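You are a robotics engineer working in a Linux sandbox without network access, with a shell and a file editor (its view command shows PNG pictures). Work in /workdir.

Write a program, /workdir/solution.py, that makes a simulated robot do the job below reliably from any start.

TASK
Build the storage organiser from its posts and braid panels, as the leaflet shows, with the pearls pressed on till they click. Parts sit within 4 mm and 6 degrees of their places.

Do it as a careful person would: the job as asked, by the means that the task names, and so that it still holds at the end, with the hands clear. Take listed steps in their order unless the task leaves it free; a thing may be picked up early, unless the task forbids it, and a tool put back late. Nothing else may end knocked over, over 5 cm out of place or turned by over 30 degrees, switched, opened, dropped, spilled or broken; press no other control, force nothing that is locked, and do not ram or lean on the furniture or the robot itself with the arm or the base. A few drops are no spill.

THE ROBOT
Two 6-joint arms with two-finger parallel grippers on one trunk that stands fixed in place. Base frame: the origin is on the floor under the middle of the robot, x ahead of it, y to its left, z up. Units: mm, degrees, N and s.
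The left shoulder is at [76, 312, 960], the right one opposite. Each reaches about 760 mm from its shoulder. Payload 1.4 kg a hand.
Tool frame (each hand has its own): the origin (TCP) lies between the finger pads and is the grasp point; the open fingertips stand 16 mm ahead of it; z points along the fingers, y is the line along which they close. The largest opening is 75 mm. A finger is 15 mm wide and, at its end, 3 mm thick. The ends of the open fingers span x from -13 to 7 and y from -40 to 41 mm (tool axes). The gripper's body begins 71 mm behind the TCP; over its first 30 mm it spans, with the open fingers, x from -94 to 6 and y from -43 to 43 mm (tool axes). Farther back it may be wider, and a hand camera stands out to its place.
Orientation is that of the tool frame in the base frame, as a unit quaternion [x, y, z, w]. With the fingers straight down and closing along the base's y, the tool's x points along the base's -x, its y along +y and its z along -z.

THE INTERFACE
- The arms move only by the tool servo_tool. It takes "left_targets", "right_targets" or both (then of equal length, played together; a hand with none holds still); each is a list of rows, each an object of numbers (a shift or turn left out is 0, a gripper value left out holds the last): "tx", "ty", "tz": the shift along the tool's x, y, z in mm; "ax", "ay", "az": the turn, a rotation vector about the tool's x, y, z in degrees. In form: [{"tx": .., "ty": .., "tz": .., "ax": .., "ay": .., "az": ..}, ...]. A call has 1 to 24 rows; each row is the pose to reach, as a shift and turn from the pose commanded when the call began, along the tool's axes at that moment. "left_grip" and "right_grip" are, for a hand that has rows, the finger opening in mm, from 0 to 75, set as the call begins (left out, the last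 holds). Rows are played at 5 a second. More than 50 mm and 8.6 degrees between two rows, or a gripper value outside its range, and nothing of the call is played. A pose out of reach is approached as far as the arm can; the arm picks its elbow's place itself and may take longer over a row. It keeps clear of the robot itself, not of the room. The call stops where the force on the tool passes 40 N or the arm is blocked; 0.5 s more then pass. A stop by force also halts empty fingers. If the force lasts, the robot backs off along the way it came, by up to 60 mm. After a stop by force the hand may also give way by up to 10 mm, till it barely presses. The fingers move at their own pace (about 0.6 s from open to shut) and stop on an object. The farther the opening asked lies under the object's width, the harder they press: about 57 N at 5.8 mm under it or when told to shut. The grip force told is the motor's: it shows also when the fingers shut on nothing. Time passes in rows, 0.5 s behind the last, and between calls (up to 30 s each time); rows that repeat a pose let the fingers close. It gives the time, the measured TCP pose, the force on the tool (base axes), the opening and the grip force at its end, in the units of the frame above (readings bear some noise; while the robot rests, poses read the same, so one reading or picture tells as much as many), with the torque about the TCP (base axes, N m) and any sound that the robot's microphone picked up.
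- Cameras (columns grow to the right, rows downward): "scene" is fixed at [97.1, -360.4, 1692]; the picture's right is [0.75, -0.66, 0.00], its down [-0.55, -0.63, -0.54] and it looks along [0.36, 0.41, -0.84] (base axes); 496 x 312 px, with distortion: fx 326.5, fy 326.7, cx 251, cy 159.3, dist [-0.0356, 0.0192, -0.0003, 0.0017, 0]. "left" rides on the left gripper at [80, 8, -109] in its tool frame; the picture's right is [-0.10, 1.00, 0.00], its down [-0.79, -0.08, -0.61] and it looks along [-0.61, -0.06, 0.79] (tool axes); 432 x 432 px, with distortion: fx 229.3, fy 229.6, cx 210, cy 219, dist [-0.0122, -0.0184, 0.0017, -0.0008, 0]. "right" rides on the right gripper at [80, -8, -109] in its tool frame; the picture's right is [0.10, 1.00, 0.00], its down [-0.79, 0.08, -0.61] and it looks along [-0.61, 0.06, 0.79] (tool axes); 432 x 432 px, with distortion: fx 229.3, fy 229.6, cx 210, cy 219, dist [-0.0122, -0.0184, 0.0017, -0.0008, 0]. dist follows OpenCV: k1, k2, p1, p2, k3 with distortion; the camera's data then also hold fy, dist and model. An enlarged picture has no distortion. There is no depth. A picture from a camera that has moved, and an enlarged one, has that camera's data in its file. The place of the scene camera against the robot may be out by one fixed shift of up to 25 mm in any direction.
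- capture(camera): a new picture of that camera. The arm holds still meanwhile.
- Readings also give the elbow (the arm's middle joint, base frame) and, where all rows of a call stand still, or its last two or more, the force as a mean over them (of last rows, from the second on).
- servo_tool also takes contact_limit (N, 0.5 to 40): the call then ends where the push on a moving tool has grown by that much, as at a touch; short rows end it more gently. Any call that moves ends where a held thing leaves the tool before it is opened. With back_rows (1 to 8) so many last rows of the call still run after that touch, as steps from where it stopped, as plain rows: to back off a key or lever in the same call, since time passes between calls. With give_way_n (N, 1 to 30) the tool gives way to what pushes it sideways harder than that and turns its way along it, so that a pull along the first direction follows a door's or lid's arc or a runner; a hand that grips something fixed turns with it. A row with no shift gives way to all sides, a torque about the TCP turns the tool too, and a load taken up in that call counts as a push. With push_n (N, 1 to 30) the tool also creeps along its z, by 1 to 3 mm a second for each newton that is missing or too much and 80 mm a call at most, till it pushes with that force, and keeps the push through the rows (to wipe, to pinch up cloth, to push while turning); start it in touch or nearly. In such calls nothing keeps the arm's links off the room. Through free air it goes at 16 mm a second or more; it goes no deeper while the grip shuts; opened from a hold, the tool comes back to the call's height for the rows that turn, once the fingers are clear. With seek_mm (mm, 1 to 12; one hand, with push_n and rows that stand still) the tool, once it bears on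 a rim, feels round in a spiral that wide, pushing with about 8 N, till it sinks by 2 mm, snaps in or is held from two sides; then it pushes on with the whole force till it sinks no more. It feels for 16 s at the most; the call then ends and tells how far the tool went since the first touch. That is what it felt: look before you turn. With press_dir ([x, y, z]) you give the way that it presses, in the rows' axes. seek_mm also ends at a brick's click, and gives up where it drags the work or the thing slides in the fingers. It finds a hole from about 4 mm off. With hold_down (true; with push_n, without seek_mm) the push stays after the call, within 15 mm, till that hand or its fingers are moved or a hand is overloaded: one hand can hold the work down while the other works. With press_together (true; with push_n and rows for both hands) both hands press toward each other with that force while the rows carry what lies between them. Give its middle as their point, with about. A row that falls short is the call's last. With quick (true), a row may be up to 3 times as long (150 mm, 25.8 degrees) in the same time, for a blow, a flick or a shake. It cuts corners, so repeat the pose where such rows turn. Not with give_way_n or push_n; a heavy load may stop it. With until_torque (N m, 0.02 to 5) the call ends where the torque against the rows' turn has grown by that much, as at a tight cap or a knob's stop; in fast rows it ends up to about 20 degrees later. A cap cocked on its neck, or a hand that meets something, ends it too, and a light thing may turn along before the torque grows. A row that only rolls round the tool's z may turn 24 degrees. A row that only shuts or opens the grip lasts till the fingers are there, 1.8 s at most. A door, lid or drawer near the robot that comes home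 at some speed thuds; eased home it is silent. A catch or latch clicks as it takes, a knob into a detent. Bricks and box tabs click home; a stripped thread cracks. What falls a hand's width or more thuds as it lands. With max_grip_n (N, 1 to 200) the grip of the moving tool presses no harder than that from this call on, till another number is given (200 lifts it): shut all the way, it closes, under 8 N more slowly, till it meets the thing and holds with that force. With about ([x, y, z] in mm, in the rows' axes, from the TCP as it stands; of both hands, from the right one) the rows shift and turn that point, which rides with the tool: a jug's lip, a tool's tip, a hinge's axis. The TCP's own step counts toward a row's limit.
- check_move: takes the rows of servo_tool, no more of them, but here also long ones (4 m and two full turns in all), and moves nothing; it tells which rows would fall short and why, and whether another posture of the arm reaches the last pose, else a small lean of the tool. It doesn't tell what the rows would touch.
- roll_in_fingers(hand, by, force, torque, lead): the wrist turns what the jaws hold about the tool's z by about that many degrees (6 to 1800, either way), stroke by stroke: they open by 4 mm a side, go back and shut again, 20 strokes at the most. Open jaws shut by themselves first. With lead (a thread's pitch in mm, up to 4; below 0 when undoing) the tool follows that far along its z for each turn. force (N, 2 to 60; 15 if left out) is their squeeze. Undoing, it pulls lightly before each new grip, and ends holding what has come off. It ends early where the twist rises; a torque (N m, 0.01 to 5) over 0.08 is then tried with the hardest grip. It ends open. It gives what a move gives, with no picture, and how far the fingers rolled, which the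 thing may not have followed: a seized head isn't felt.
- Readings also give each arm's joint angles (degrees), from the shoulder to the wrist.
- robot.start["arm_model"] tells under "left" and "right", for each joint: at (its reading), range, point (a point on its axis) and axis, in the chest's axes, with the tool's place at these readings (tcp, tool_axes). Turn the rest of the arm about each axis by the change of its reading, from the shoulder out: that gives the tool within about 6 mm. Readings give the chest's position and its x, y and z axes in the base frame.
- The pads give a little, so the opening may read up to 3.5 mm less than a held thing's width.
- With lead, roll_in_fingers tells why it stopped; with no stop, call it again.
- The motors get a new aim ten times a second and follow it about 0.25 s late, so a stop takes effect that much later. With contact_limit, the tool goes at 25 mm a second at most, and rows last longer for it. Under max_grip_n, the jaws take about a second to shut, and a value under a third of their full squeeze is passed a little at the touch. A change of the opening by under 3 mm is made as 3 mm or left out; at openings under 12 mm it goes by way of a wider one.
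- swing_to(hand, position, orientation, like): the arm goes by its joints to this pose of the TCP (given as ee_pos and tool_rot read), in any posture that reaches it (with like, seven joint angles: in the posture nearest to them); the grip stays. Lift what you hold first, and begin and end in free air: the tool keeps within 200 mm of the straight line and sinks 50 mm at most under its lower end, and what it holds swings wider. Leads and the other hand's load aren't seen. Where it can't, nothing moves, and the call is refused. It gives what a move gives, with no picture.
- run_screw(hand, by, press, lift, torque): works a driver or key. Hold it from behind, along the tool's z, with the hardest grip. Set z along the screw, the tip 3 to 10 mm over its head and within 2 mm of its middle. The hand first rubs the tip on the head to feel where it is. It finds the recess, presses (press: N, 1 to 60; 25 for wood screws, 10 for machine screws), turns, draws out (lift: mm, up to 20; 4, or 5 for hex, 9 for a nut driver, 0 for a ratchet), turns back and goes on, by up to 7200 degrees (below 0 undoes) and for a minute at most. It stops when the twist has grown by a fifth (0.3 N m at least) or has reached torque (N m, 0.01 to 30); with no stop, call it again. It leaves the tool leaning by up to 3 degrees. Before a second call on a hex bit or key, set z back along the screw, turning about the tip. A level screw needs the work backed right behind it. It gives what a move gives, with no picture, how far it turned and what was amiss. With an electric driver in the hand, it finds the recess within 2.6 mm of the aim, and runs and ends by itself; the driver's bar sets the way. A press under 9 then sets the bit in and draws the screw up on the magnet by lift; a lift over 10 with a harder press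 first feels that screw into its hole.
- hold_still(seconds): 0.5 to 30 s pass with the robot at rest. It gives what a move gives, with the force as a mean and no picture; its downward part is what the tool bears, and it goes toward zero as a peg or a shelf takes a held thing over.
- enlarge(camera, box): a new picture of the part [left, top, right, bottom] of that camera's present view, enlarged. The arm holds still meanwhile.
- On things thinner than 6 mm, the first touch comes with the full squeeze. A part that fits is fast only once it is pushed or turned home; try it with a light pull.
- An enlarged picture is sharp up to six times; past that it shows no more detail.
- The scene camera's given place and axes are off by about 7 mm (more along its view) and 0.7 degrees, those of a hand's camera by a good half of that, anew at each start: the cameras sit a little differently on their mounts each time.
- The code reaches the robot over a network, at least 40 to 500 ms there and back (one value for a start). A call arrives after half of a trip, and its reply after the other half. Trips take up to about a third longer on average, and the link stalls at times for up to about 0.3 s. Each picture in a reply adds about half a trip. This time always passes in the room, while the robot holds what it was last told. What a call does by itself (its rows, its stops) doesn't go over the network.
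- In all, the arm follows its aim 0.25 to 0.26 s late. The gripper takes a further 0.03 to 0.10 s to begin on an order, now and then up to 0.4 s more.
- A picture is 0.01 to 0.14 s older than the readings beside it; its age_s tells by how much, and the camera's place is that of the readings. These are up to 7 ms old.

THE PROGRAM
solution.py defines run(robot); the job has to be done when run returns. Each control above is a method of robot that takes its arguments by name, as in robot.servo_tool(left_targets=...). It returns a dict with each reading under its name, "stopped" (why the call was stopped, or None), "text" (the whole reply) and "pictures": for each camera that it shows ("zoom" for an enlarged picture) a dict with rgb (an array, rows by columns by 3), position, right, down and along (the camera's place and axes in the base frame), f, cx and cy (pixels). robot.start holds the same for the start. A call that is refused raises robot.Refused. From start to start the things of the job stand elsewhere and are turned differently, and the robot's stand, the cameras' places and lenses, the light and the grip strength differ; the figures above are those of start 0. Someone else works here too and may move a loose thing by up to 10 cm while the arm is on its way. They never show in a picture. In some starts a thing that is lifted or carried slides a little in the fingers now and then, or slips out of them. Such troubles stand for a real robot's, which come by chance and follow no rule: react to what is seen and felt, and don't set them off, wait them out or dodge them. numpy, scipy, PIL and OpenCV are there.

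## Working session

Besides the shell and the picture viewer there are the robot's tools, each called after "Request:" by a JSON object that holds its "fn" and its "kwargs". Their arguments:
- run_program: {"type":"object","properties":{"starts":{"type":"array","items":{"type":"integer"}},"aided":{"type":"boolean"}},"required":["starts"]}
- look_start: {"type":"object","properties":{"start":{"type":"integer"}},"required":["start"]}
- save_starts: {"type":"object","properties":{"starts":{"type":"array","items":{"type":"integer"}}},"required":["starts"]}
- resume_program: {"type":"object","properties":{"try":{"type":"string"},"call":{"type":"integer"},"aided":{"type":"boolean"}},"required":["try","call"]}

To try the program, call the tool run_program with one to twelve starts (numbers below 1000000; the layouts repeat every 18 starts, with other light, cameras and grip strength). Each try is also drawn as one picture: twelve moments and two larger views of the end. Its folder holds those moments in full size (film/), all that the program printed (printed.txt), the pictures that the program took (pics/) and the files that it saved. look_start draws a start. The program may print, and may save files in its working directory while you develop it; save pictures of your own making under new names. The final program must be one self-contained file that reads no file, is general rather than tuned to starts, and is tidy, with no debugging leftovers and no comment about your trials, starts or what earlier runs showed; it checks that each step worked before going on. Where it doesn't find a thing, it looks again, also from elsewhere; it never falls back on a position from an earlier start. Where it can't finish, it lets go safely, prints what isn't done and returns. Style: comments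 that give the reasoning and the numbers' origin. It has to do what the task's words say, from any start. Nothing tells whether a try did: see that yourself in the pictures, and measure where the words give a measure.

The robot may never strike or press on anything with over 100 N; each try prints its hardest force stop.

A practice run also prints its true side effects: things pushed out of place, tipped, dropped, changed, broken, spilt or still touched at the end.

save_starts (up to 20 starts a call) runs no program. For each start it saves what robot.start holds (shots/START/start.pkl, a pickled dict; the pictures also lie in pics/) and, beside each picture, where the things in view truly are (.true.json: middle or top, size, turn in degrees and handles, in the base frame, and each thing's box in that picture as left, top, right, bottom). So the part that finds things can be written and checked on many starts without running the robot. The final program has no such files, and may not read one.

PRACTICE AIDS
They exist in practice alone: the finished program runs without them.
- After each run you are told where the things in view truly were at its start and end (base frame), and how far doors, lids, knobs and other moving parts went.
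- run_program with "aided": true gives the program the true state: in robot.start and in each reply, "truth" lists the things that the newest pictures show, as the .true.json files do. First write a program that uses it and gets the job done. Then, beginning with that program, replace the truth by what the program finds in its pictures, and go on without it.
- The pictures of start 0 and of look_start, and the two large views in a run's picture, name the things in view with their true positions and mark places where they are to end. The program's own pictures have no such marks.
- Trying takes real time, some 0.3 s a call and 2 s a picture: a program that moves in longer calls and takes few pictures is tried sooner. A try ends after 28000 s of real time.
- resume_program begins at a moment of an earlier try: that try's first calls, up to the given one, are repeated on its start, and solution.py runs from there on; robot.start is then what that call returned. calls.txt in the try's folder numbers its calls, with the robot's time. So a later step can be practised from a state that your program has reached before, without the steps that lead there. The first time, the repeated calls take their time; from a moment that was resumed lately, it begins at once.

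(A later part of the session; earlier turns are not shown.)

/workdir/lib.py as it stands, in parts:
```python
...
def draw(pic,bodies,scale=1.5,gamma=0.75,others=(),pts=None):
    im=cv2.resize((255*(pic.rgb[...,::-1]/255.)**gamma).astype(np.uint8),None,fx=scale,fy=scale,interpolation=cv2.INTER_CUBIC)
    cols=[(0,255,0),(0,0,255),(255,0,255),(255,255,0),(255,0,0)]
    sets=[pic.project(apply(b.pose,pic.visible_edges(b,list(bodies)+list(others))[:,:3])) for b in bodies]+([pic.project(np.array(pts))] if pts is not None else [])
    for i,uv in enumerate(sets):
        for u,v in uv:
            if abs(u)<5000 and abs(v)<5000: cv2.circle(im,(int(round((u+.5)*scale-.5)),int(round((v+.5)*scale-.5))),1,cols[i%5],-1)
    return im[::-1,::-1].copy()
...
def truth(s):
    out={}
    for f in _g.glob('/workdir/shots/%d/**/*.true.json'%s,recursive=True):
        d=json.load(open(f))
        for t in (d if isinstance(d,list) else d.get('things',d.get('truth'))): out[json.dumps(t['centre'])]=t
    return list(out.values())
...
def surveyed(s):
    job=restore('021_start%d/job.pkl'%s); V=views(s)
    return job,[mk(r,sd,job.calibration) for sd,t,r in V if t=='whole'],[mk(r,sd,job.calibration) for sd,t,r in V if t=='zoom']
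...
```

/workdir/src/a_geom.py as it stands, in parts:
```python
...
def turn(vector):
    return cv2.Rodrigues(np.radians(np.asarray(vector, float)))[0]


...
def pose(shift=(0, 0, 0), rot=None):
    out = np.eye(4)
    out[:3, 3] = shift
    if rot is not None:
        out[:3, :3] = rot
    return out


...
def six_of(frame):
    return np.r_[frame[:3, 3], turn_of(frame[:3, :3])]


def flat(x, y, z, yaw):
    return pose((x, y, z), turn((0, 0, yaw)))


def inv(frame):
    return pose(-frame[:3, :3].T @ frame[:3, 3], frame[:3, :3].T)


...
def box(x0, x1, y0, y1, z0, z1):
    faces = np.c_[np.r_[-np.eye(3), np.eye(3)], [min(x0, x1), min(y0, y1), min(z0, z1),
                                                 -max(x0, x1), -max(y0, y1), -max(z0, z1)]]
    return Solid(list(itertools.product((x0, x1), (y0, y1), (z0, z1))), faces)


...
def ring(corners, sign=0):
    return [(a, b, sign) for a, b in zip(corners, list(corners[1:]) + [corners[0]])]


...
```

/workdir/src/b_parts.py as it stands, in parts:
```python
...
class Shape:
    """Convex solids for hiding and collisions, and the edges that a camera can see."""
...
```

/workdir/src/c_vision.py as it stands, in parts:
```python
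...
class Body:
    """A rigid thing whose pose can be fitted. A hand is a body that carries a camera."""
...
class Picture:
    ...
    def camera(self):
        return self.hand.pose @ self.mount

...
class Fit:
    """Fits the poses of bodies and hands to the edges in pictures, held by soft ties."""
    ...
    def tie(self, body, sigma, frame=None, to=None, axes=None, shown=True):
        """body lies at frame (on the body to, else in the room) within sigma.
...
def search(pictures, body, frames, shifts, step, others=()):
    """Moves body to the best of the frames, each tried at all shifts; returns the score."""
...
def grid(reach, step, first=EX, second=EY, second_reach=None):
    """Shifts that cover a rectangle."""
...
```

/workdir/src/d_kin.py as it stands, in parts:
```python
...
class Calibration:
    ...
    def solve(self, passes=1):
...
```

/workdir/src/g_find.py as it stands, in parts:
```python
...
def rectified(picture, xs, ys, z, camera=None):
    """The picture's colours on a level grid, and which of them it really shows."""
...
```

```bash
cd /workdir; cat exp/common.py lib.py build.py; cat exp/j8.py exp/j6.py exp/j7.py; ls exp tmp | head -120
```

```text
import pickle, os, time
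np.set_printoptions(precision=1,suppress=True,linewidth=200)
LOG=open('log.txt','w'); COUNT=[0,0]
def P(*a): print(*[round(float(x),2) if isinstance(x,(float,np.floating)) else x for x in a],file=LOG,flush=True)
def dbg(pic,bodies,name,others=()):
    scale=1.25
    im=cv2.resize((255*(pic.rgb[...,::-1]/255.)**.7).astype(np.uint8),None,fx=scale,fy=scale,interpolation=cv2.INTER_CUBIC)
    cols=[(0,255,0),(0,0,255),(255,0,255),(255,255,0),(255,0,0)]
    for i,b in enumerate(bodies):
        for u,v in pic.project(apply(b.pose,pic.visible_edges(b,list(bodies)+list(others))[:,:3])):
            cv2.circle(im,(int(round((u+.5)*scale-.5)),int(round((v+.5)*scale-.5))),1,cols[i%5],-1)
    cv2.imwrite(name+'.jpg',im[::-1,::-1])
def _trace(self,what,pic,bodies,*a):
    P('  ',COUNT[0],what,*a)
    for i,p in enumerate(pic or []): dbg(p,bodies,'d%04d%s'%(COUNT[0],'abcdefghij'[i]),[q.hand for q in pic])
Job.trace=_trace
class Counted:
    def __init__(s,r): s.r=r; s.start=r.start; s.Refused=r.Refused
    def __getattr__(s,n):
        f=getattr(s.r,n)
        def g(**k):
            COUNT[0]+=1; r=f(**k)
            odd=[l for l in r['text'].split('\n') if l and not l.startswith(('t:','left','right','chest'))]
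            if odd and n not in ('capture','enlarge'): P('  !',COUNT[0],n,odd,[k for k in r if not k.startswith(('t','left','right','chest','pic','stop'))])
            return r
        return g
def save(job):
    G={id(v):k for k,v in globals().items() if isinstance(v,(Shape,type)) and getattr(v,'__module__','')==Job.__module__}
    class Pk(pickle.Pickler):
        def persistent_id(s,o): return 'robot' if o is job.robot else G.get(id(o))
    with open('state%d.pkl'%COUNT[0],'wb') as f: Pk(f).dump(job)
    P('== saved',COUNT[0],round(time.process_time()),round(time.time()-T0))
def restore(robot,path):
    class Up(pickle.Unpickler):
        def persistent_load(s,k): return robot if k=='robot' else globals()[k]
    COUNT[0]=int(path.split('state')[1][:-4])
    job=Up(open('/workdir/runs/'+path,'rb')).load()
    for f in job.fixtures: f.shape.bounds=box(*np.c_[f.shape.centre-f.shape.half,f.shape.centre+f.shape.half].ravel())
    return job
T0=time.time()
def known(job,L):
    b=job.base.pose; off=b[:3,3]-np.round(b[:3,3]/50)*50; off[2]=0
    job.board=Body(Shape([box(-160,160,-440,440,-9,0)],[],0),b@flat(-45,0,-16,0)); job.fixtures.append(job.board)
    for k,x,y in [('red panel',80,-210),('green panel',15,-210),('red panel',-50,-210),('red panel',15,-335),('green panel',-50,-335),('red panel',-115,-335),('divider',80,-335)]:
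        job.loose.append(Body(SHAPES[k],b@flat(x,y,-16,0),k)); job.fixtures.append(Body(STAND,b@flat(x,y,-16,0)))
    for k,x,y,z,yaw,lean in L:
        s=SHAPES[k]; job.loose.append(Body(s,flat(*(np.array([x,y,z])+off),yaw)@pose(rot=turn((0,lean,0)))@pose(-s.centre),k))
S0=[('light post',550,411,792,36,0),('light post',649,318,783,-102,0),('dark post',426,285,788,-13,0),('dark post',504,392,788,-25,0),('light post',331,265,792,146,0),('light post',611,387,792,40,0),
    ('pearl',655,250,755,0,0),('pearl',334,325,761,-38,87),('pearl',441,429,761,0,87),('pearl',501,348,761,0,87)]
import glob as _g, pickle, json
for _f in sorted(_g.glob('/workdir/src/[a-y]_*.py')): exec(compile(open(_f).read(),_f,'exec'))
from mont import mont
np.set_printoptions(precision=2,suppress=True,linewidth=200)
def load(path,side,cal,opening=75):
    d=json.load(open(path[:-4]+'.json')); d['rgb']=cv2.imread(path)[...,::-1].copy(); return mk(d,side,cal,opening)
def mk(d,side,cal,opening=75):
    p=Picture(d); p.side=side; p.hand=Body(hand_shape(opening),np.eye(4)); return cal.place(p)
def draw(pic,bodies,scale=1.5,gamma=0.75,others=(),pts=None):
    im=cv2.resize((255*(pic.rgb[...,::-1]/255.)**gamma).astype(np.uint8),None,fx=scale,fy=scale,interpolation=cv2.INTER_CUBIC)
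    cols=[(0,255,0),(0,0,255),(255,0,255),(255,255,0),(255,0,0)]
    sets=[pic.project(apply(b.pose,pic.visible_edges(b,list(bodies)+list(others))[:,:3])) for b in bodies]+([pic.project(np.array(pts))] if pts is not None else [])
    for i,uv in enumerate(sets):
        for u,v in uv:
            if abs(u)<5000 and abs(v)<5000: cv2.circle(im,(int(round((u+.5)*scale-.5)),int(round((v+.5)*scale-.5))),1,cols[i%5],-1)
    return im[::-1,::-1].copy()
def restore(path):
    class Up(pickle.Unpickler):
        def persistent_load(s,k): return None if k=='robot' else globals()[k]
    return Up(open('/workdir/runs/'+path,'rb')).load()
STARTS=(1,3,4,7,8,9,13,15)
def views(s): return pickle.load(open('/workdir/runs/021_start%d/views.pkl'%s,'rb'))
def truth(s):
    out={}
    for f in _g.glob('/workdir/shots/%d/**/*.true.json'%s,recursive=True):
        d=json.load(open(f))
        for t in (d if isinstance(d,list) else d.get('things',d.get('truth'))): out[json.dumps(t['centre'])]=t
    return list(out.values())
class FakeRobot:
    class Refused(Exception): pass
    def __init__(s,st): s.start=pickle.load(open('/workdir/shots/%d/start.pkl'%st,'rb'))
    def swing_to(s,**k): return s.start|{'stopped':None}
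def dump(job,path):
    G={id(v):k for k,v in globals().items() if isinstance(v,(Shape,type))}
    class Pk(pickle.Pickler):
        def persistent_id(s,o): return 'robot' if o is job.robot else G.get(id(o))
    Pk(open('/workdir/runs/'+path,'wb')).dump(job)
def surveyed(s):
    job=restore('021_start%d/job.pkl'%s); V=views(s)
    return job,[mk(r,sd,job.calibration) for sd,t,r in V if t=='whole'],[mk(r,sd,job.calibration) for sd,t,r in V if t=='zoom']
Job.trace=lambda *a: None
import sys,glob
out=''.join(open(f).read() for f in sorted(glob.glob('/workdir/src/[a-y]_*.py')))
for f in sys.argv[1:]: out+='\n\n'+open(f).read()
open('/workdir/solution.py','w').write(out); compile(out,'s','exec'); print(len(out.splitlines()),'lines')
def run(robot):
    job=Job(Counted(robot)); V=[]; t0=time.time()
    def view_from(arm,tool):
        p=Job.view_from(job,arm,tool)
        n=sum(v[0]==arm.side and v[1]=='whole' for v in V)
        if p: V.append((arm.side,'whole',arm_raw[0]))
        if p and n>=6:
            for b in ([0,0,216,216],[216,0,432,216]):
                V.append((arm.side,'zoom',job.robot.enlarge(camera=arm.name,box=b)['pictures']['zoom']))
        return p
    arm_raw=[None]; init=Picture.__init__
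    def spy(s,raw): arm_raw[0]=raw; init(s,raw)
    Picture.__init__=spy; job.view_from=view_from
    try: job.calibrate()
    finally: pickle.dump(V,open('views.pkl','wb'))
    cal=job.calibration
    P(job.base.pose[:3,3],[f.pose[:3,3] for f in job.fixtures[:1]],len(cal.sightings),np.std([six_of(inv(cal.errors[s].true(j)@cal.mount[s]@seen)@cal.plate(n)) for s,j,seen,n,w in cal.sightings],0)*10)
    save(job); P(time.strftime('%X',time.gmtime(t0)),time.strftime('%X'))
def run(robot):
    job=restore(Counted(robot),'018_start0/state153.pkl')
    A=job.left; part=job.loose[-3]; place=job.steps[4][3]; post=job.places[5].part
    t=time.time(); spots=job.free_spots(A,part); P(spots)
    g=plan(A,part,job.standing_goals(spots),Obstacles(job.bodies(part))); P(time.time()-t,g.cost,g.skew,g.opening,six_of(g.goal),lean_of(g.goal),lean_of(g.tool),lean_of(g.goal@inv(g.held)))
    job.take(A,part,g); job.set_down(A,g.goal); save(job)
    g=plan(A,part,job.pearl_goals(A,[place]),Obstacles(job.bodies(part))); P(g.cost,g.skew,g.opening,g.goal[1],six_of(g.held),lean_of(g.tool)); g.goal=g.goal[1]
    G=job.base.pose@place.frame; T=G@flat(0,0,0,g.goal)@inv(g.held); P(six_of(T),A.joints_at(T))
    job.take(A,part,g)
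    W=viewpoint(job.right,G[:3,3],T[:3,1],Obstacles(job.bodies()+[Body(s,shifted(T,(0,0,h))) for s in HAND_BOXES for h in (0,60)]))
    job.go(job.right,W)
    def seat(h=0): return flat(*apply(post.pose,(0,0,66+h)),g.goal)
    def rel(): return apply(inv(post.pose)@A.pose@A.grasp,(0,0,0))-(0,0,66)
    job.go(A,seat(25)@inv(A.grasp))
    def look(w=True,r=3,size=90):
        job.inspect(A,seat(10)[:3,3],size,r,w); P('  saw',w,rel(),lean_of(A.held.pose),A.grasp[:3,3])
    look(False,7,200); look(False,2); look(True,3); save(job)
    for ox,oy in [(0,2),(0,-2),(3,0),(-3,0),(0,0)]:
        C=lambda: shifted(seat(8),(ox,oy,0))@inv(A.grasp); pt=lambda:[A.grasp[:3,3]]
        A.poise(C(),pt(),5,1.5); look(False); 
        if np.abs(A.misses(C(),pt())[0,:2]).max()>.6: A.poise(C(),pt(),5,.6)
        P('case',ox,oy,A.misses(C(),pt())[0],rel())
        A.play([A.command+A.dip(G[:3,3],rel()[2]-4.5)]*3); P('  dip',rel(),A.force)
        A.line(seat(0)@inv(A.grasp),2,rest=1); P('  down',rel(),A.force)
        if ox or oy: A.line(seat(22)@inv(A.grasp),5)
    save(job)
    if rel()[2]<4:
      for F in (3,6,9,12,15,18,21,24,27,30):
        c=A.joints_at(seat(1)@inv(A.grasp))+A.bias(G[:3,3],-F*EZ)
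        A.play([c]*3); P('F',F,rel(),A.force,[(k,v) for k,v in A.reply.items() if 'sound' in k])
        if 'click' in A.reply['text']: P(A.reply['text']); break
    A.play([A.joints_at(seat(0)@inv(A.grasp))]*2); P('relaxed',rel(),A.force); look()
    job.fitted(A,place,g.goal); save(job)
def run(robot):
    job=restore(Counted(robot),'019_start0/state206.pkl')
    A=job.left; place=job.steps[4][3]; post=job.places[5].part; G=job.base.pose@place.frame
    def seat(h=0): return flat(*apply(post.pose,(0,0,66+h)),255)
    def rel(): return apply(inv(post.pose)@A.pose@A.grasp,(0,0,0))-(0,0,66)
    def look(w=True,r=3,size=50):
        job.inspect(A,seat(5)[:3,3],size,r,w); P('  saw',w,rel(),lean_of(A.held.pose),A.grasp[:3,3])
    def pull():
        A.line(seat(8)@inv(A.grasp),2,rest=2); P('pulled',rel(),A.force); look()
        A.line(seat(0)@inv(A.grasp),2,rest=1); P('back',rel(),A.force)
    look()
    try:
      for F in (10,20,28,34,40,46,52):
        c=A.joints_at(seat(0)@inv(A.grasp))+A.bias(G[:3,3],-F*EZ)*(1,1,1,.8,.8,.8)
        A.play([c]*5); P('F',F,rel(),A.force,A.command-A.joints)
        if 'click' in A.reply['text']: break
        if F==20: A.play([A.joints_at(seat(0)@inv(A.grasp))]*2); pull()
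    except Trouble as e: P(e); A.swing(A.joints)
    A.play([A.joints_at(seat(0)@inv(A.grasp))]*2); P('relaxed',rel(),A.force); look()
    pull()
    job.fitted(A,place,255); save(job)
exp:
common.py
e1.py
e2.py
e3.py
e4.py
j1.py
j2.py
j3.py
j4.py
j5.py
j6.py
j7.py
j8.py
s1.py

tmp:
b1.py
c1.py
c2.py
cal0.pkl
cal4.pkl
cb1.pkl
cb13.pkl
cb15.pkl
cb3.pkl
cb4.pkl
cb7.pkl
cb8.pkl
cb9.pkl
d1.py
d2.py
g1.py
g2.py
g3.py
k1.py
k2.py
m.png
p1.py
p2.py
p3.py
r1.py
s2.py
s3.py
```

```bash
cd /workdir; cat mont.py; cat > tmp/v1.py <<'E'
from lib import *
import sys
s=int(sys.argv[1]); job,W,Z=surveyed(s)
print(len(W),len(Z),[z.rgb.shape for z in Z[:2]],job.base.pose[:3,3])
for t in truth(s): print(t['name'],t['centre'],t.get('yaw'),t.get('tilt'))
ims=[draw(p,[],1,0.8) for p in W[5:11]+W[16:22]]
cv2.imwrite('tmp/m.png',np.vstack([np.hstack(ims[i:i+4]) for i in (0,4,8)]))
E
python3 tmp/v1.py 4
```

```text
import sys, cv2, numpy as np
def mont(files, cols, scale=1.0, out='tmp/m.png', label=True, flip=False, gamma=1.0, names=None):
    ims=[cv2.imread(f) if isinstance(f,str) else f for f in files]
    if flip: ims=[i[::-1,::-1] for i in ims]
    if gamma!=1: ims=[(255*(i/255.)**gamma).astype(np.uint8) for i in ims]
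    ims=[cv2.resize(i,None,fx=scale,fy=scale,interpolation=cv2.INTER_CUBIC if scale>1 else cv2.INTER_AREA) for i in ims]
    h=max(i.shape[0] for i in ims); w=max(i.shape[1] for i in ims)
    rows=(len(ims)+cols-1)//cols
    M=np.zeros((rows*h,cols*w,3),np.uint8)
    for k,i in enumerate(ims):
        r,c=divmod(k,cols); M[r*h:r*h+i.shape[0],c*w:c*w+i.shape[1]]=i
        if label:
            t=names[k] if names else files[k].split('/')[-1][:-4] if isinstance(files[k],str) else str(k)
            cv2.putText(M,t,(c*w+3,r*h+14),cv2.FONT_HERSHEY_SIMPLEX,0.45,(0,255,255),1)
    cv2.imwrite(out,M)
if __name__=='__main__':
    mont(sys.argv[3:],int(sys.argv[1]),float(sys.argv[2]),flip=True,gamma=0.75)
22 20 [(432, 432, 3), (432, 432, 3)] [502.22  99.53 765.  ]
organiser base [500.0, 100.0, 757.0] -90.0 0
corner post [386.0, 199.0, 792.0] 54.0 0
corner post [371.0, 458.0, 792.0] 79.0 0
dark post [367.0, 503.0, 788.0] -141.0 0
dark post [698.0, 459.0, 751.0] 113.0 90
corner post [672.0, 388.0, 751.0] -140.0 90
corner post [482.0, 487.0, 792.0] 49.0 0
braid panel [580.0, -110.0, 780.0] -90.0 0
braid panel [515.0, -235.0, 780.0] -90.0 0
braid panel [450.0, -110.0, 780.0] -90.0 0
braid panel [385.0, -235.0, 780.0] -90.0 0
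braid panel [450.0, -235.0, 780.0] -90.0 0
braid panel [515.0, -110.0, 780.0] -90.0 0
handle divider [580.0, -235.0, 803.0] -90.0 0
pearl finial [302.0, 329.0, 761.0] -178.0 88
pearl finial [399.0, 267.0, 761.0] -122.0 88
```

View /workdir/tmp/m.png

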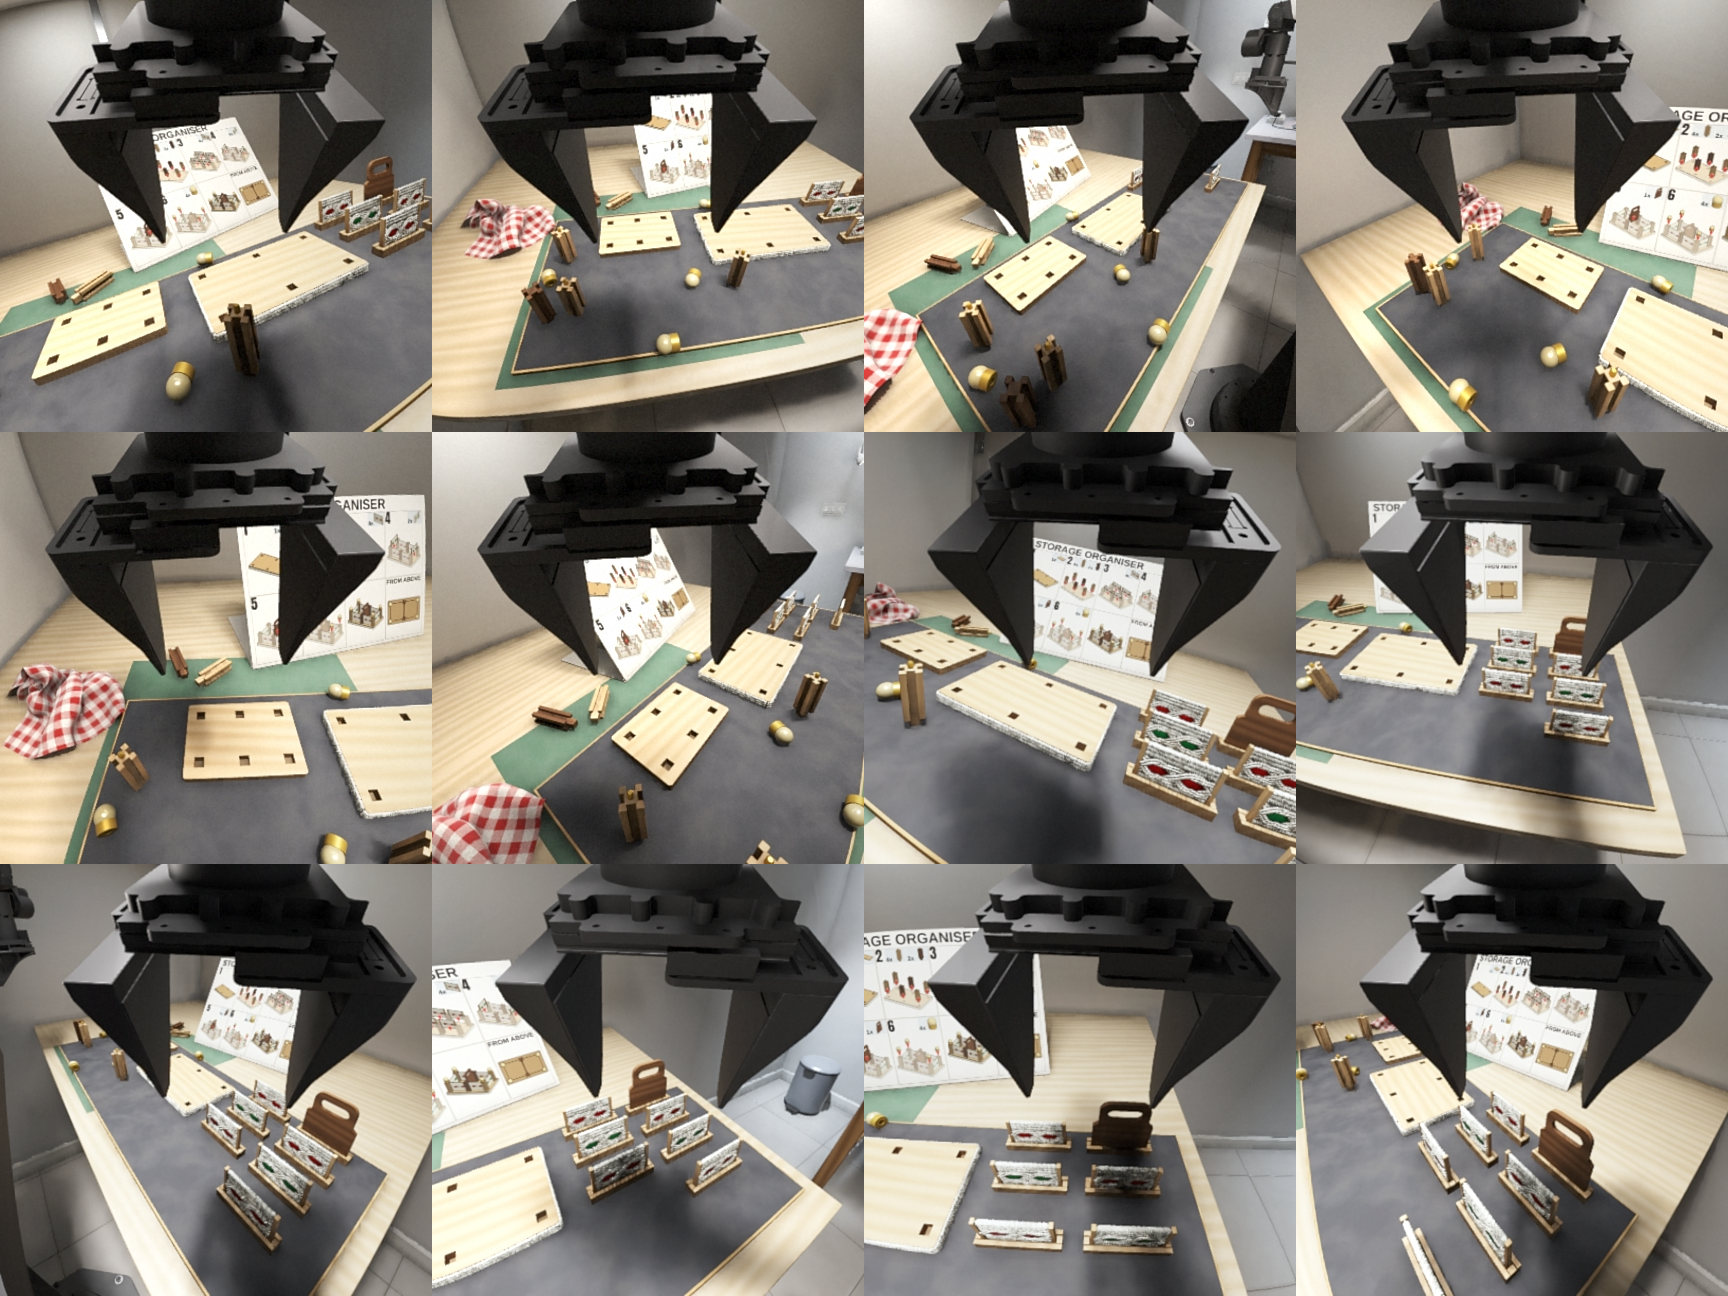

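```bash
cd /workdir; cat > tmp/v2.py <<'E'
from lib import *
import sys
rows=[]
for s,k in ((4,6),(7,6),(3,7),(9,2),(13,6),(15,4),(1,6),(8,7)):
    job,W,Z=surveyed(s); p=Z[k]
    L=np.log(cv2.GaussianBlur(p.rgb,(0,0),1.2)+8)
    warm=np.minimum(L[...,0]-L[...,2],2*(L[...,1]-L[...,2]))
    w=cv2.applyColorMap(np.clip((warm+.2)*160,0,255).astype(np.uint8),cv2.COLORMAP_TURBO)[::-1,::-1]
    rows+= [draw(p,[],1,.8),w]
cv2.imwrite('tmp/m.png',np.vstack([np.hstack(rows[i:i+4]) for i in (0,4,8,12)]))
E
python3 tmp/v2.py
```

```text
(no output)
```

View /workdir/tmp/m.png

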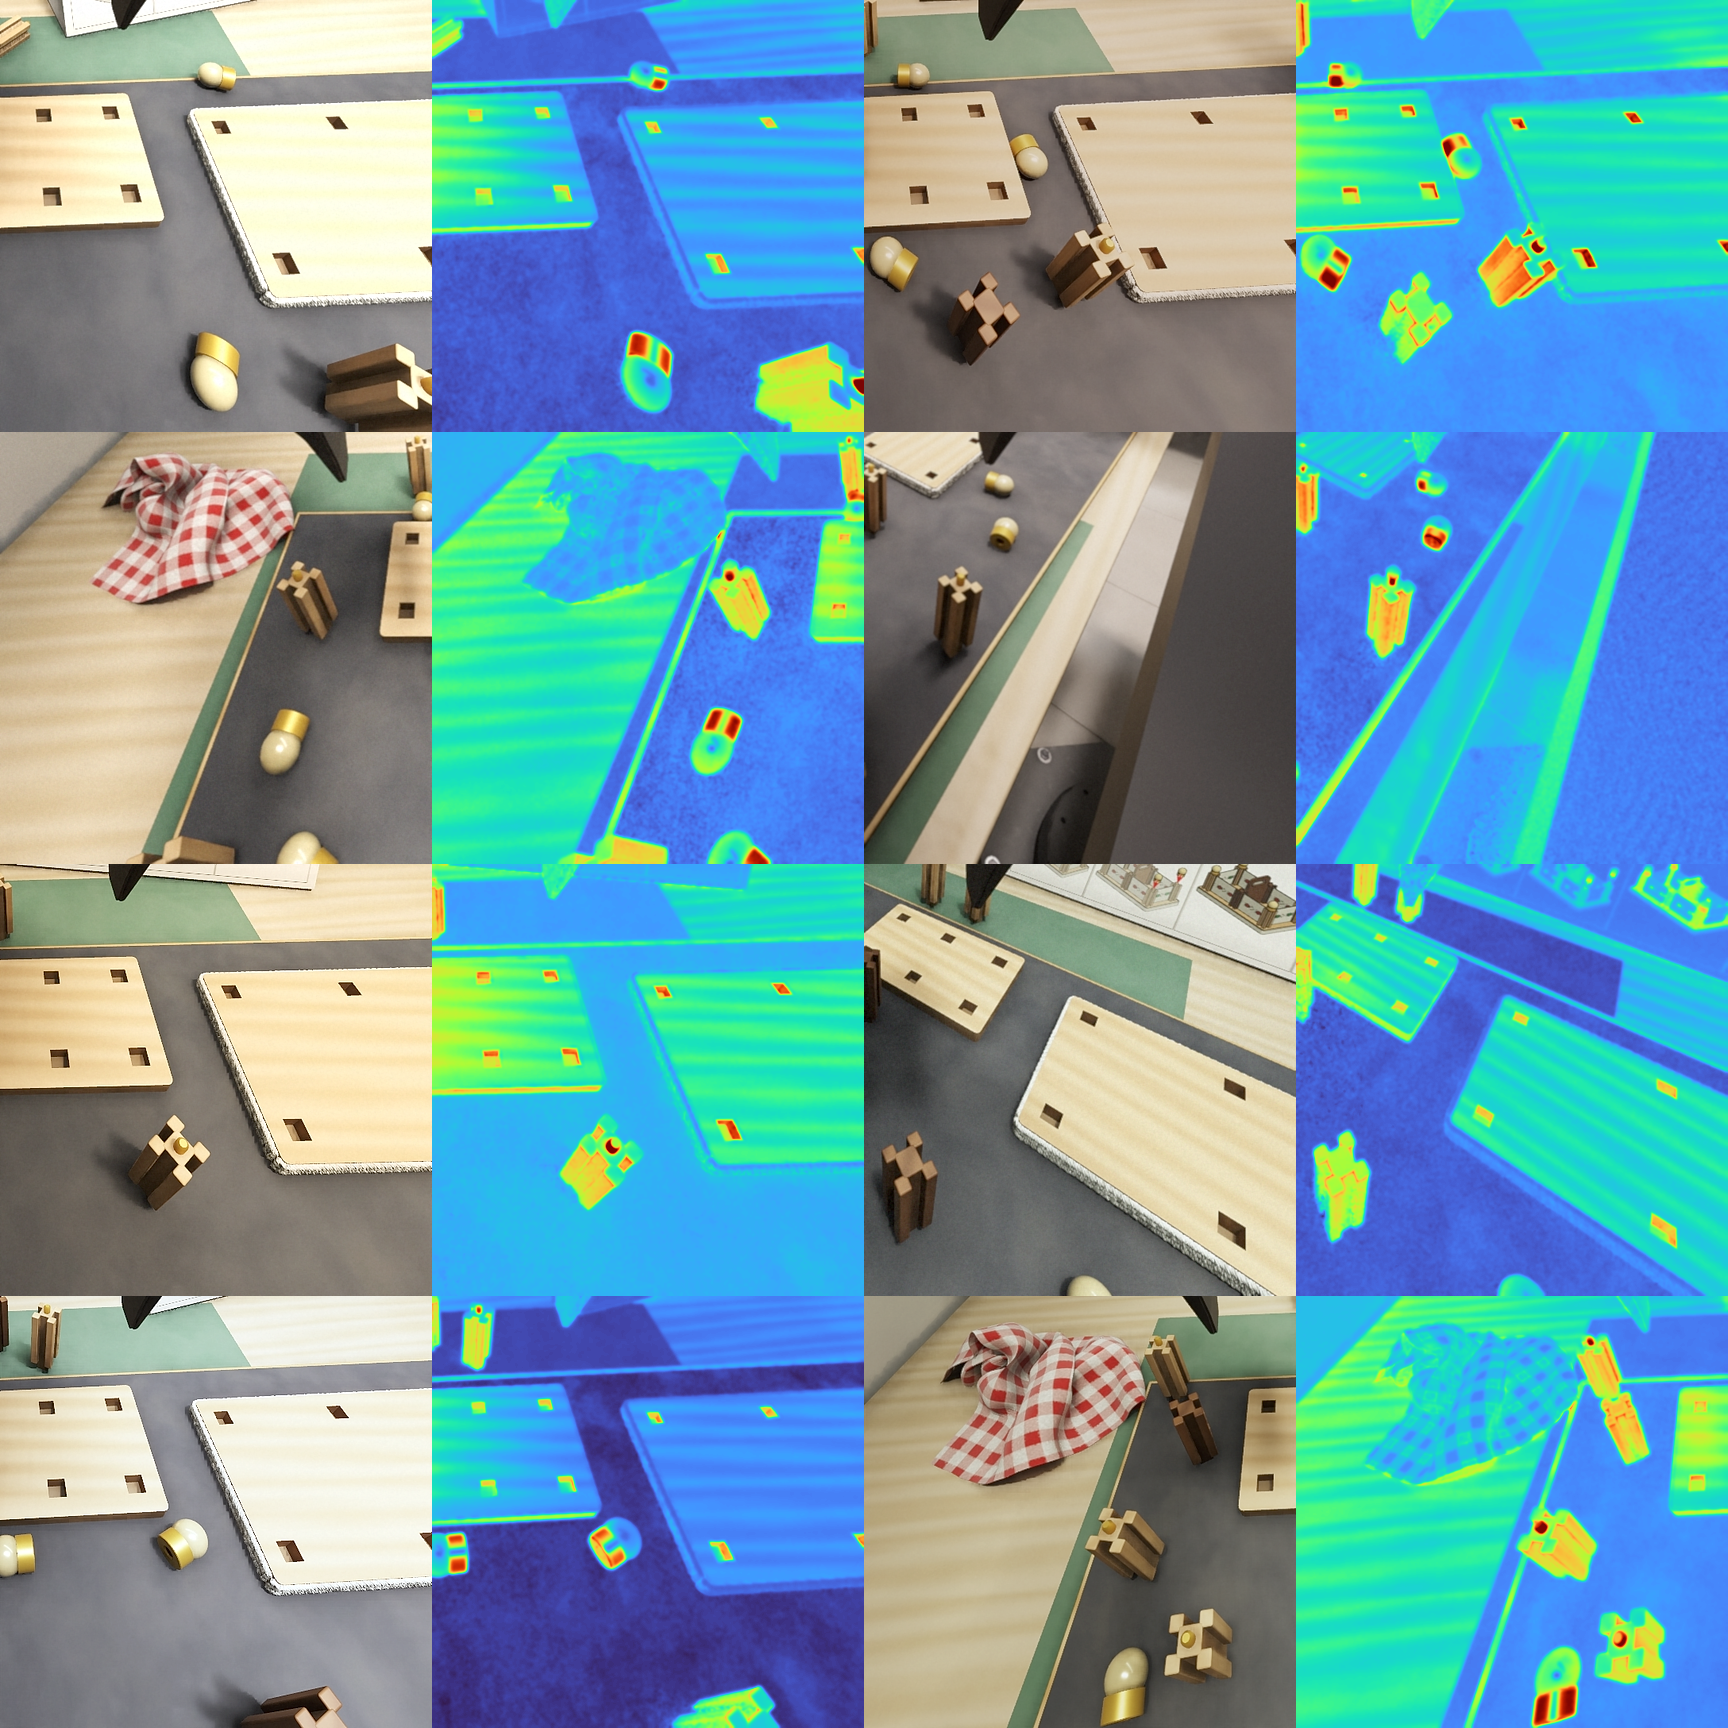

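```bash
cd /workdir; cat > tmp/v3.py <<'E'
from lib import *
import sys,time
def tints(p):
    r,g,b=np.moveaxis(np.log(cv2.GaussianBlur(p.rgb,(0,0),1.0)+10),-1,0)
    t=np.dstack([np.minimum(r-b,2*(g-b)), r-g-np.maximum(g-b,0), g-np.maximum(r,b)+0.5*(g-r)])
    size=int(p.focal[0]/5)
    return np.clip(cv2.morphologyEx(t,cv2.MORPH_TOPHAT,np.ones((size,size),np.uint8))-0.15,0,0.7)/0.7
rows=[]
for s in (4,7,3,13):
    job,W,Z=surveyed(s); t0=time.time()
    b=job.base.pose[:3,3]
    xs,ys=np.arange(b[0]-300,b[0]+300,4.),np.arange(b[1]-460,b[1]+520,4.)
    out=[]
    for z in (757,782):
        tot=np.zeros((len(xs),len(ys),3)); cnt=np.zeros((len(xs),len(ys),1))
        for p in W+Z:
            q=copy.copy(p); q.rgb=tints(p)
            v,seen=rectified(q,xs,ys,z)
            pts=np.stack(np.broadcast_arrays(xs[:,None],ys[None],z),-1)
            w=seen*np.minimum(p.focal[0]/np.linalg.norm(pts-p.camera[:3,3],axis=-1),1.2)**2
            tot+=np.sqrt(v)*w[...,None]; cnt+=w[...,None]
        m=(tot/(cnt+0.3))**2
        im=np.dstack([m[...,0],m[...,0]+m[...,2],m[...,0]+m[...,1]])
        out.append(cv2.resize(np.clip(im*400,0,255).astype(np.uint8)[::-1,::-1],None,fx=3,fy=3,interpolation=cv2.INTER_NEAREST))
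    print(time.time()-t0)
    rows.append(np.hstack(out))
cv2.imwrite('tmp/m.png',np.vstack(rows))
E
python3 tmp/v3.py
```

```text
2.829430103302002
2.4087250232696533
2.5002124309539795
2.492006301879883
```

View /workdir/tmp/m.png

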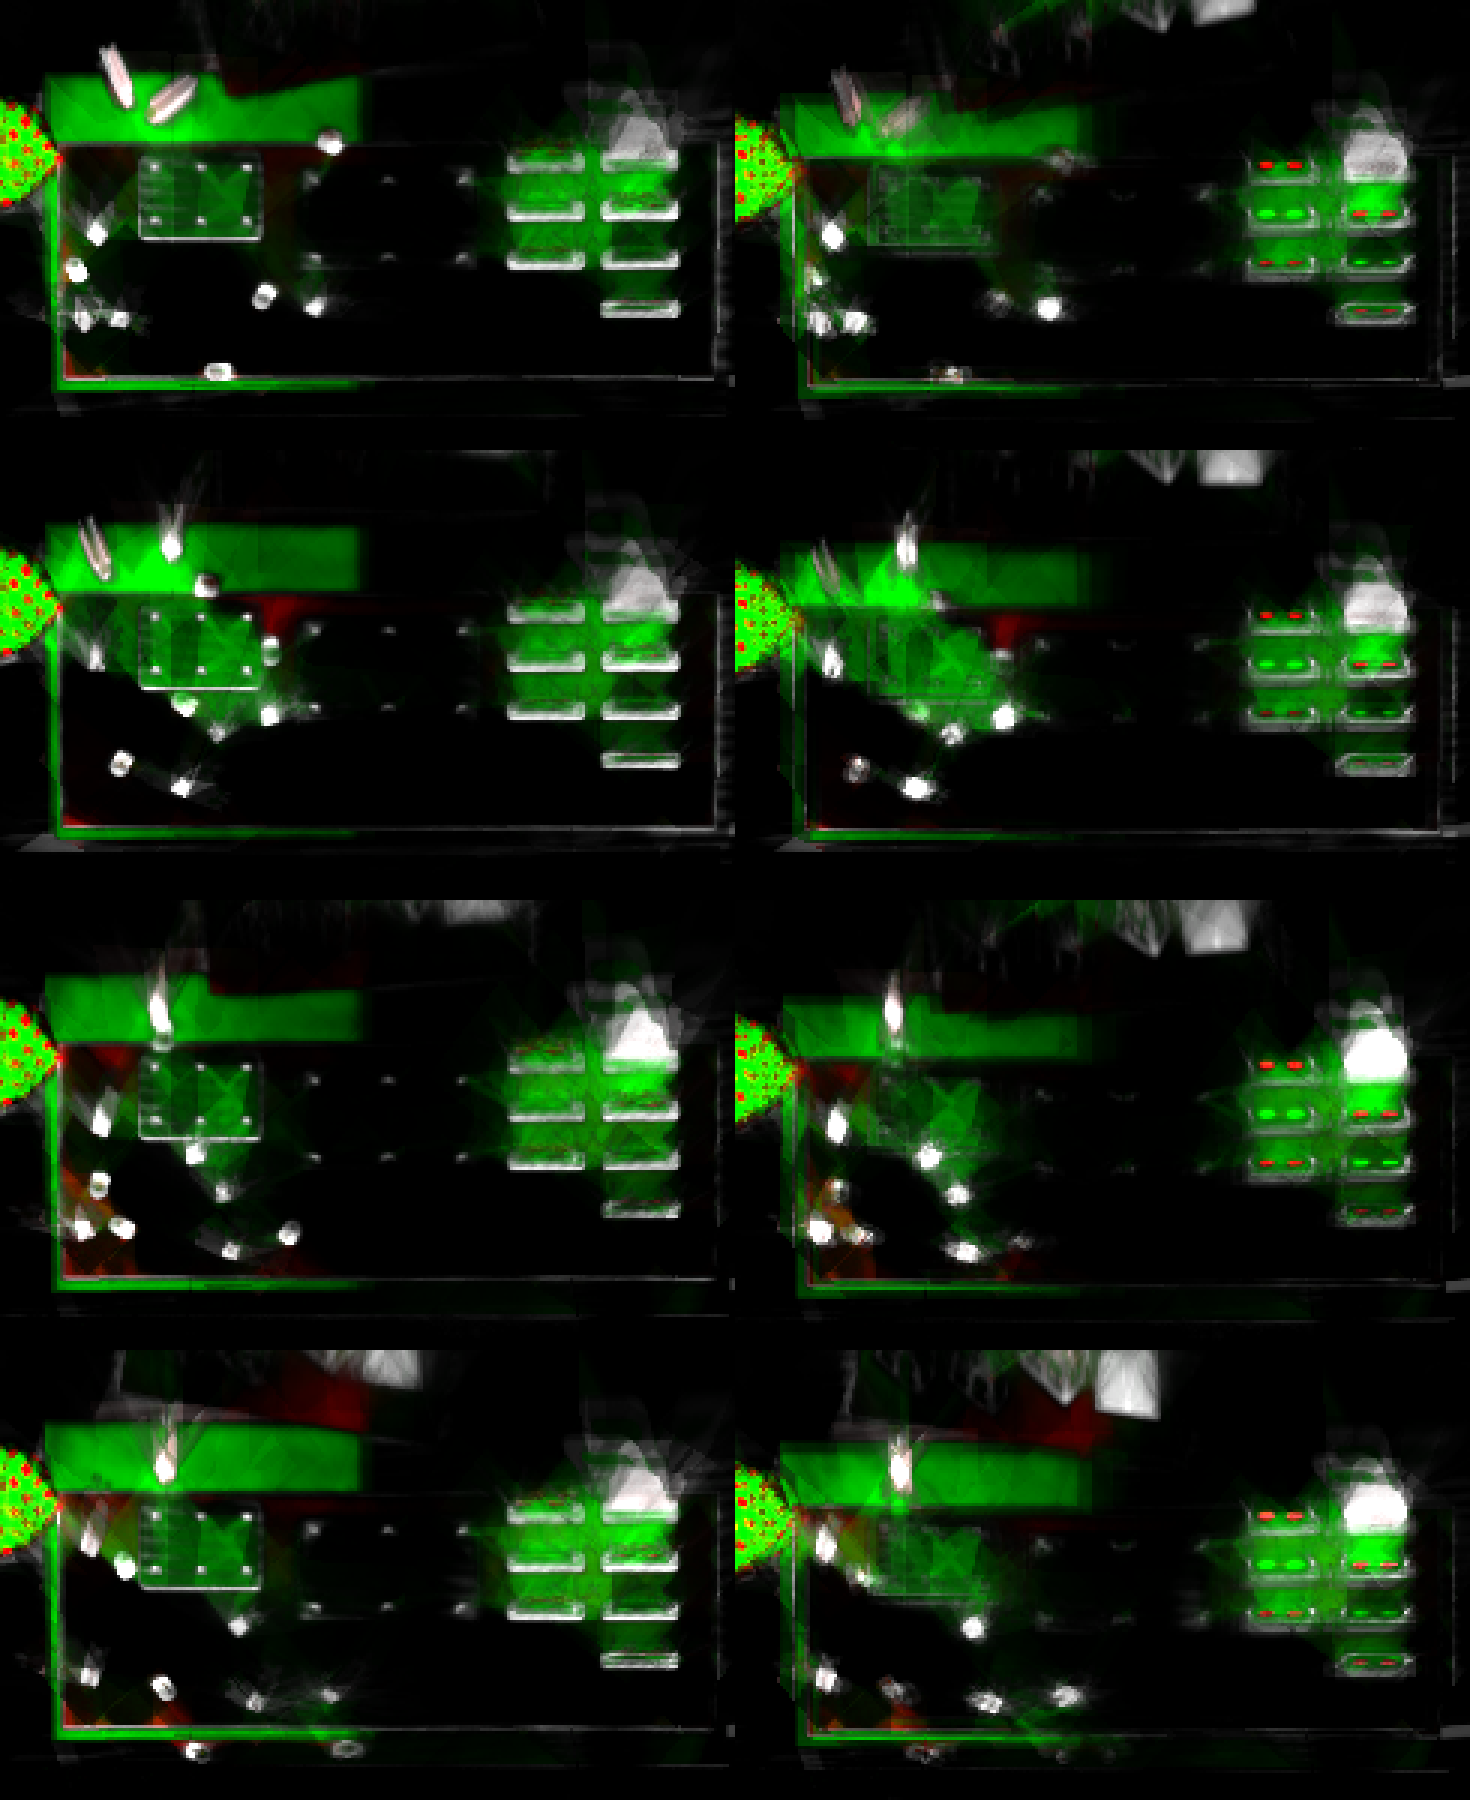

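```bash
cd /workdir; cat > tmp/v4.py <<'E'
from lib import *
import sys,time
job,W,Z=surveyed(4); b=job.base.pose
# leaflet guess
def leaf(w,h,lean): 
    return Shape([box(0,2,-w/2,w/2,0,h)],ring([(0,-w/2,0),(0,w/2,0),(0,w/2,h),(0,-w/2,h)]),12)
best=[]
P=W+Z
for w,h in ((420,297),(416,294),(430,304)):
  for lean in (10,15,20,25):
    B=Body(leaf(w,h,lean),np.eye(4))
    sc=search(W,B,[b@flat(222,8,-25,y)@pose(rot=turn((0,lean,0))) for y in (8,10,12,14)],grid(24,4),4)
    best.append((sc,w,h,lean,B)); print(round(sc,3),w,h,lean,six_of(inv(b)@B.pose))
sc,w,h,lean,B=max(best,key=lambda t:t[0])
f=Fit(W).tie(B,[20,20,20,5,5,5]).solve((8,6,4,3,2)); print(f.support.values(),six_of(inv(b)@B.pose))
ims=[draw(p,[B],1,0.8) for p in (W[5],W[9],W[10],W[16],W[19],W[20])]
cv2.imwrite('tmp/m.png',np.vstack([np.hstack(ims[i:i+3]) for i in (0,3)]))
E
python3 tmp/v4.py
```

```text
0.444 420 297 10 [230.01  11.98 -25.    -1.05   9.96  11.97]
0.474 420 297 15 [234.01  11.98 -25.    -1.83  14.93  13.92]
0.526 420 297 20 [234.     7.98 -25.    -2.44  19.9   13.86]
0.608 420 297 25 [230.     7.98 -25.    -2.62  24.91  11.81]
0.447 416 294 10 [234.     7.98 -25.    -1.05   9.96  11.97]
0.475 416 294 15 [234.     7.98 -25.    -1.83  14.93  13.92]
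0.525 416 294 20 [234.     7.98 -25.    -2.44  19.9   13.86]
0.594 416 294 25 [230.01  11.98 -25.    -2.62  24.91  11.81]
0.426 430 304 10 [230.01  11.98 -25.    -1.22   9.95  13.96]
0.448 430 304 15 [234.     7.98 -25.    -1.83  14.93  13.92]
0.48 430 304 20 [234.     7.98 -25.    -2.44  19.9   13.86]
0.533 430 304 25 [233.99   3.98 -25.    -3.05  24.87  13.78]
dict_values([(np.float64(0.8475867908552075), 1001)]) [223.54   7.57 -19.05  -3.38  29.21  11.81]
```

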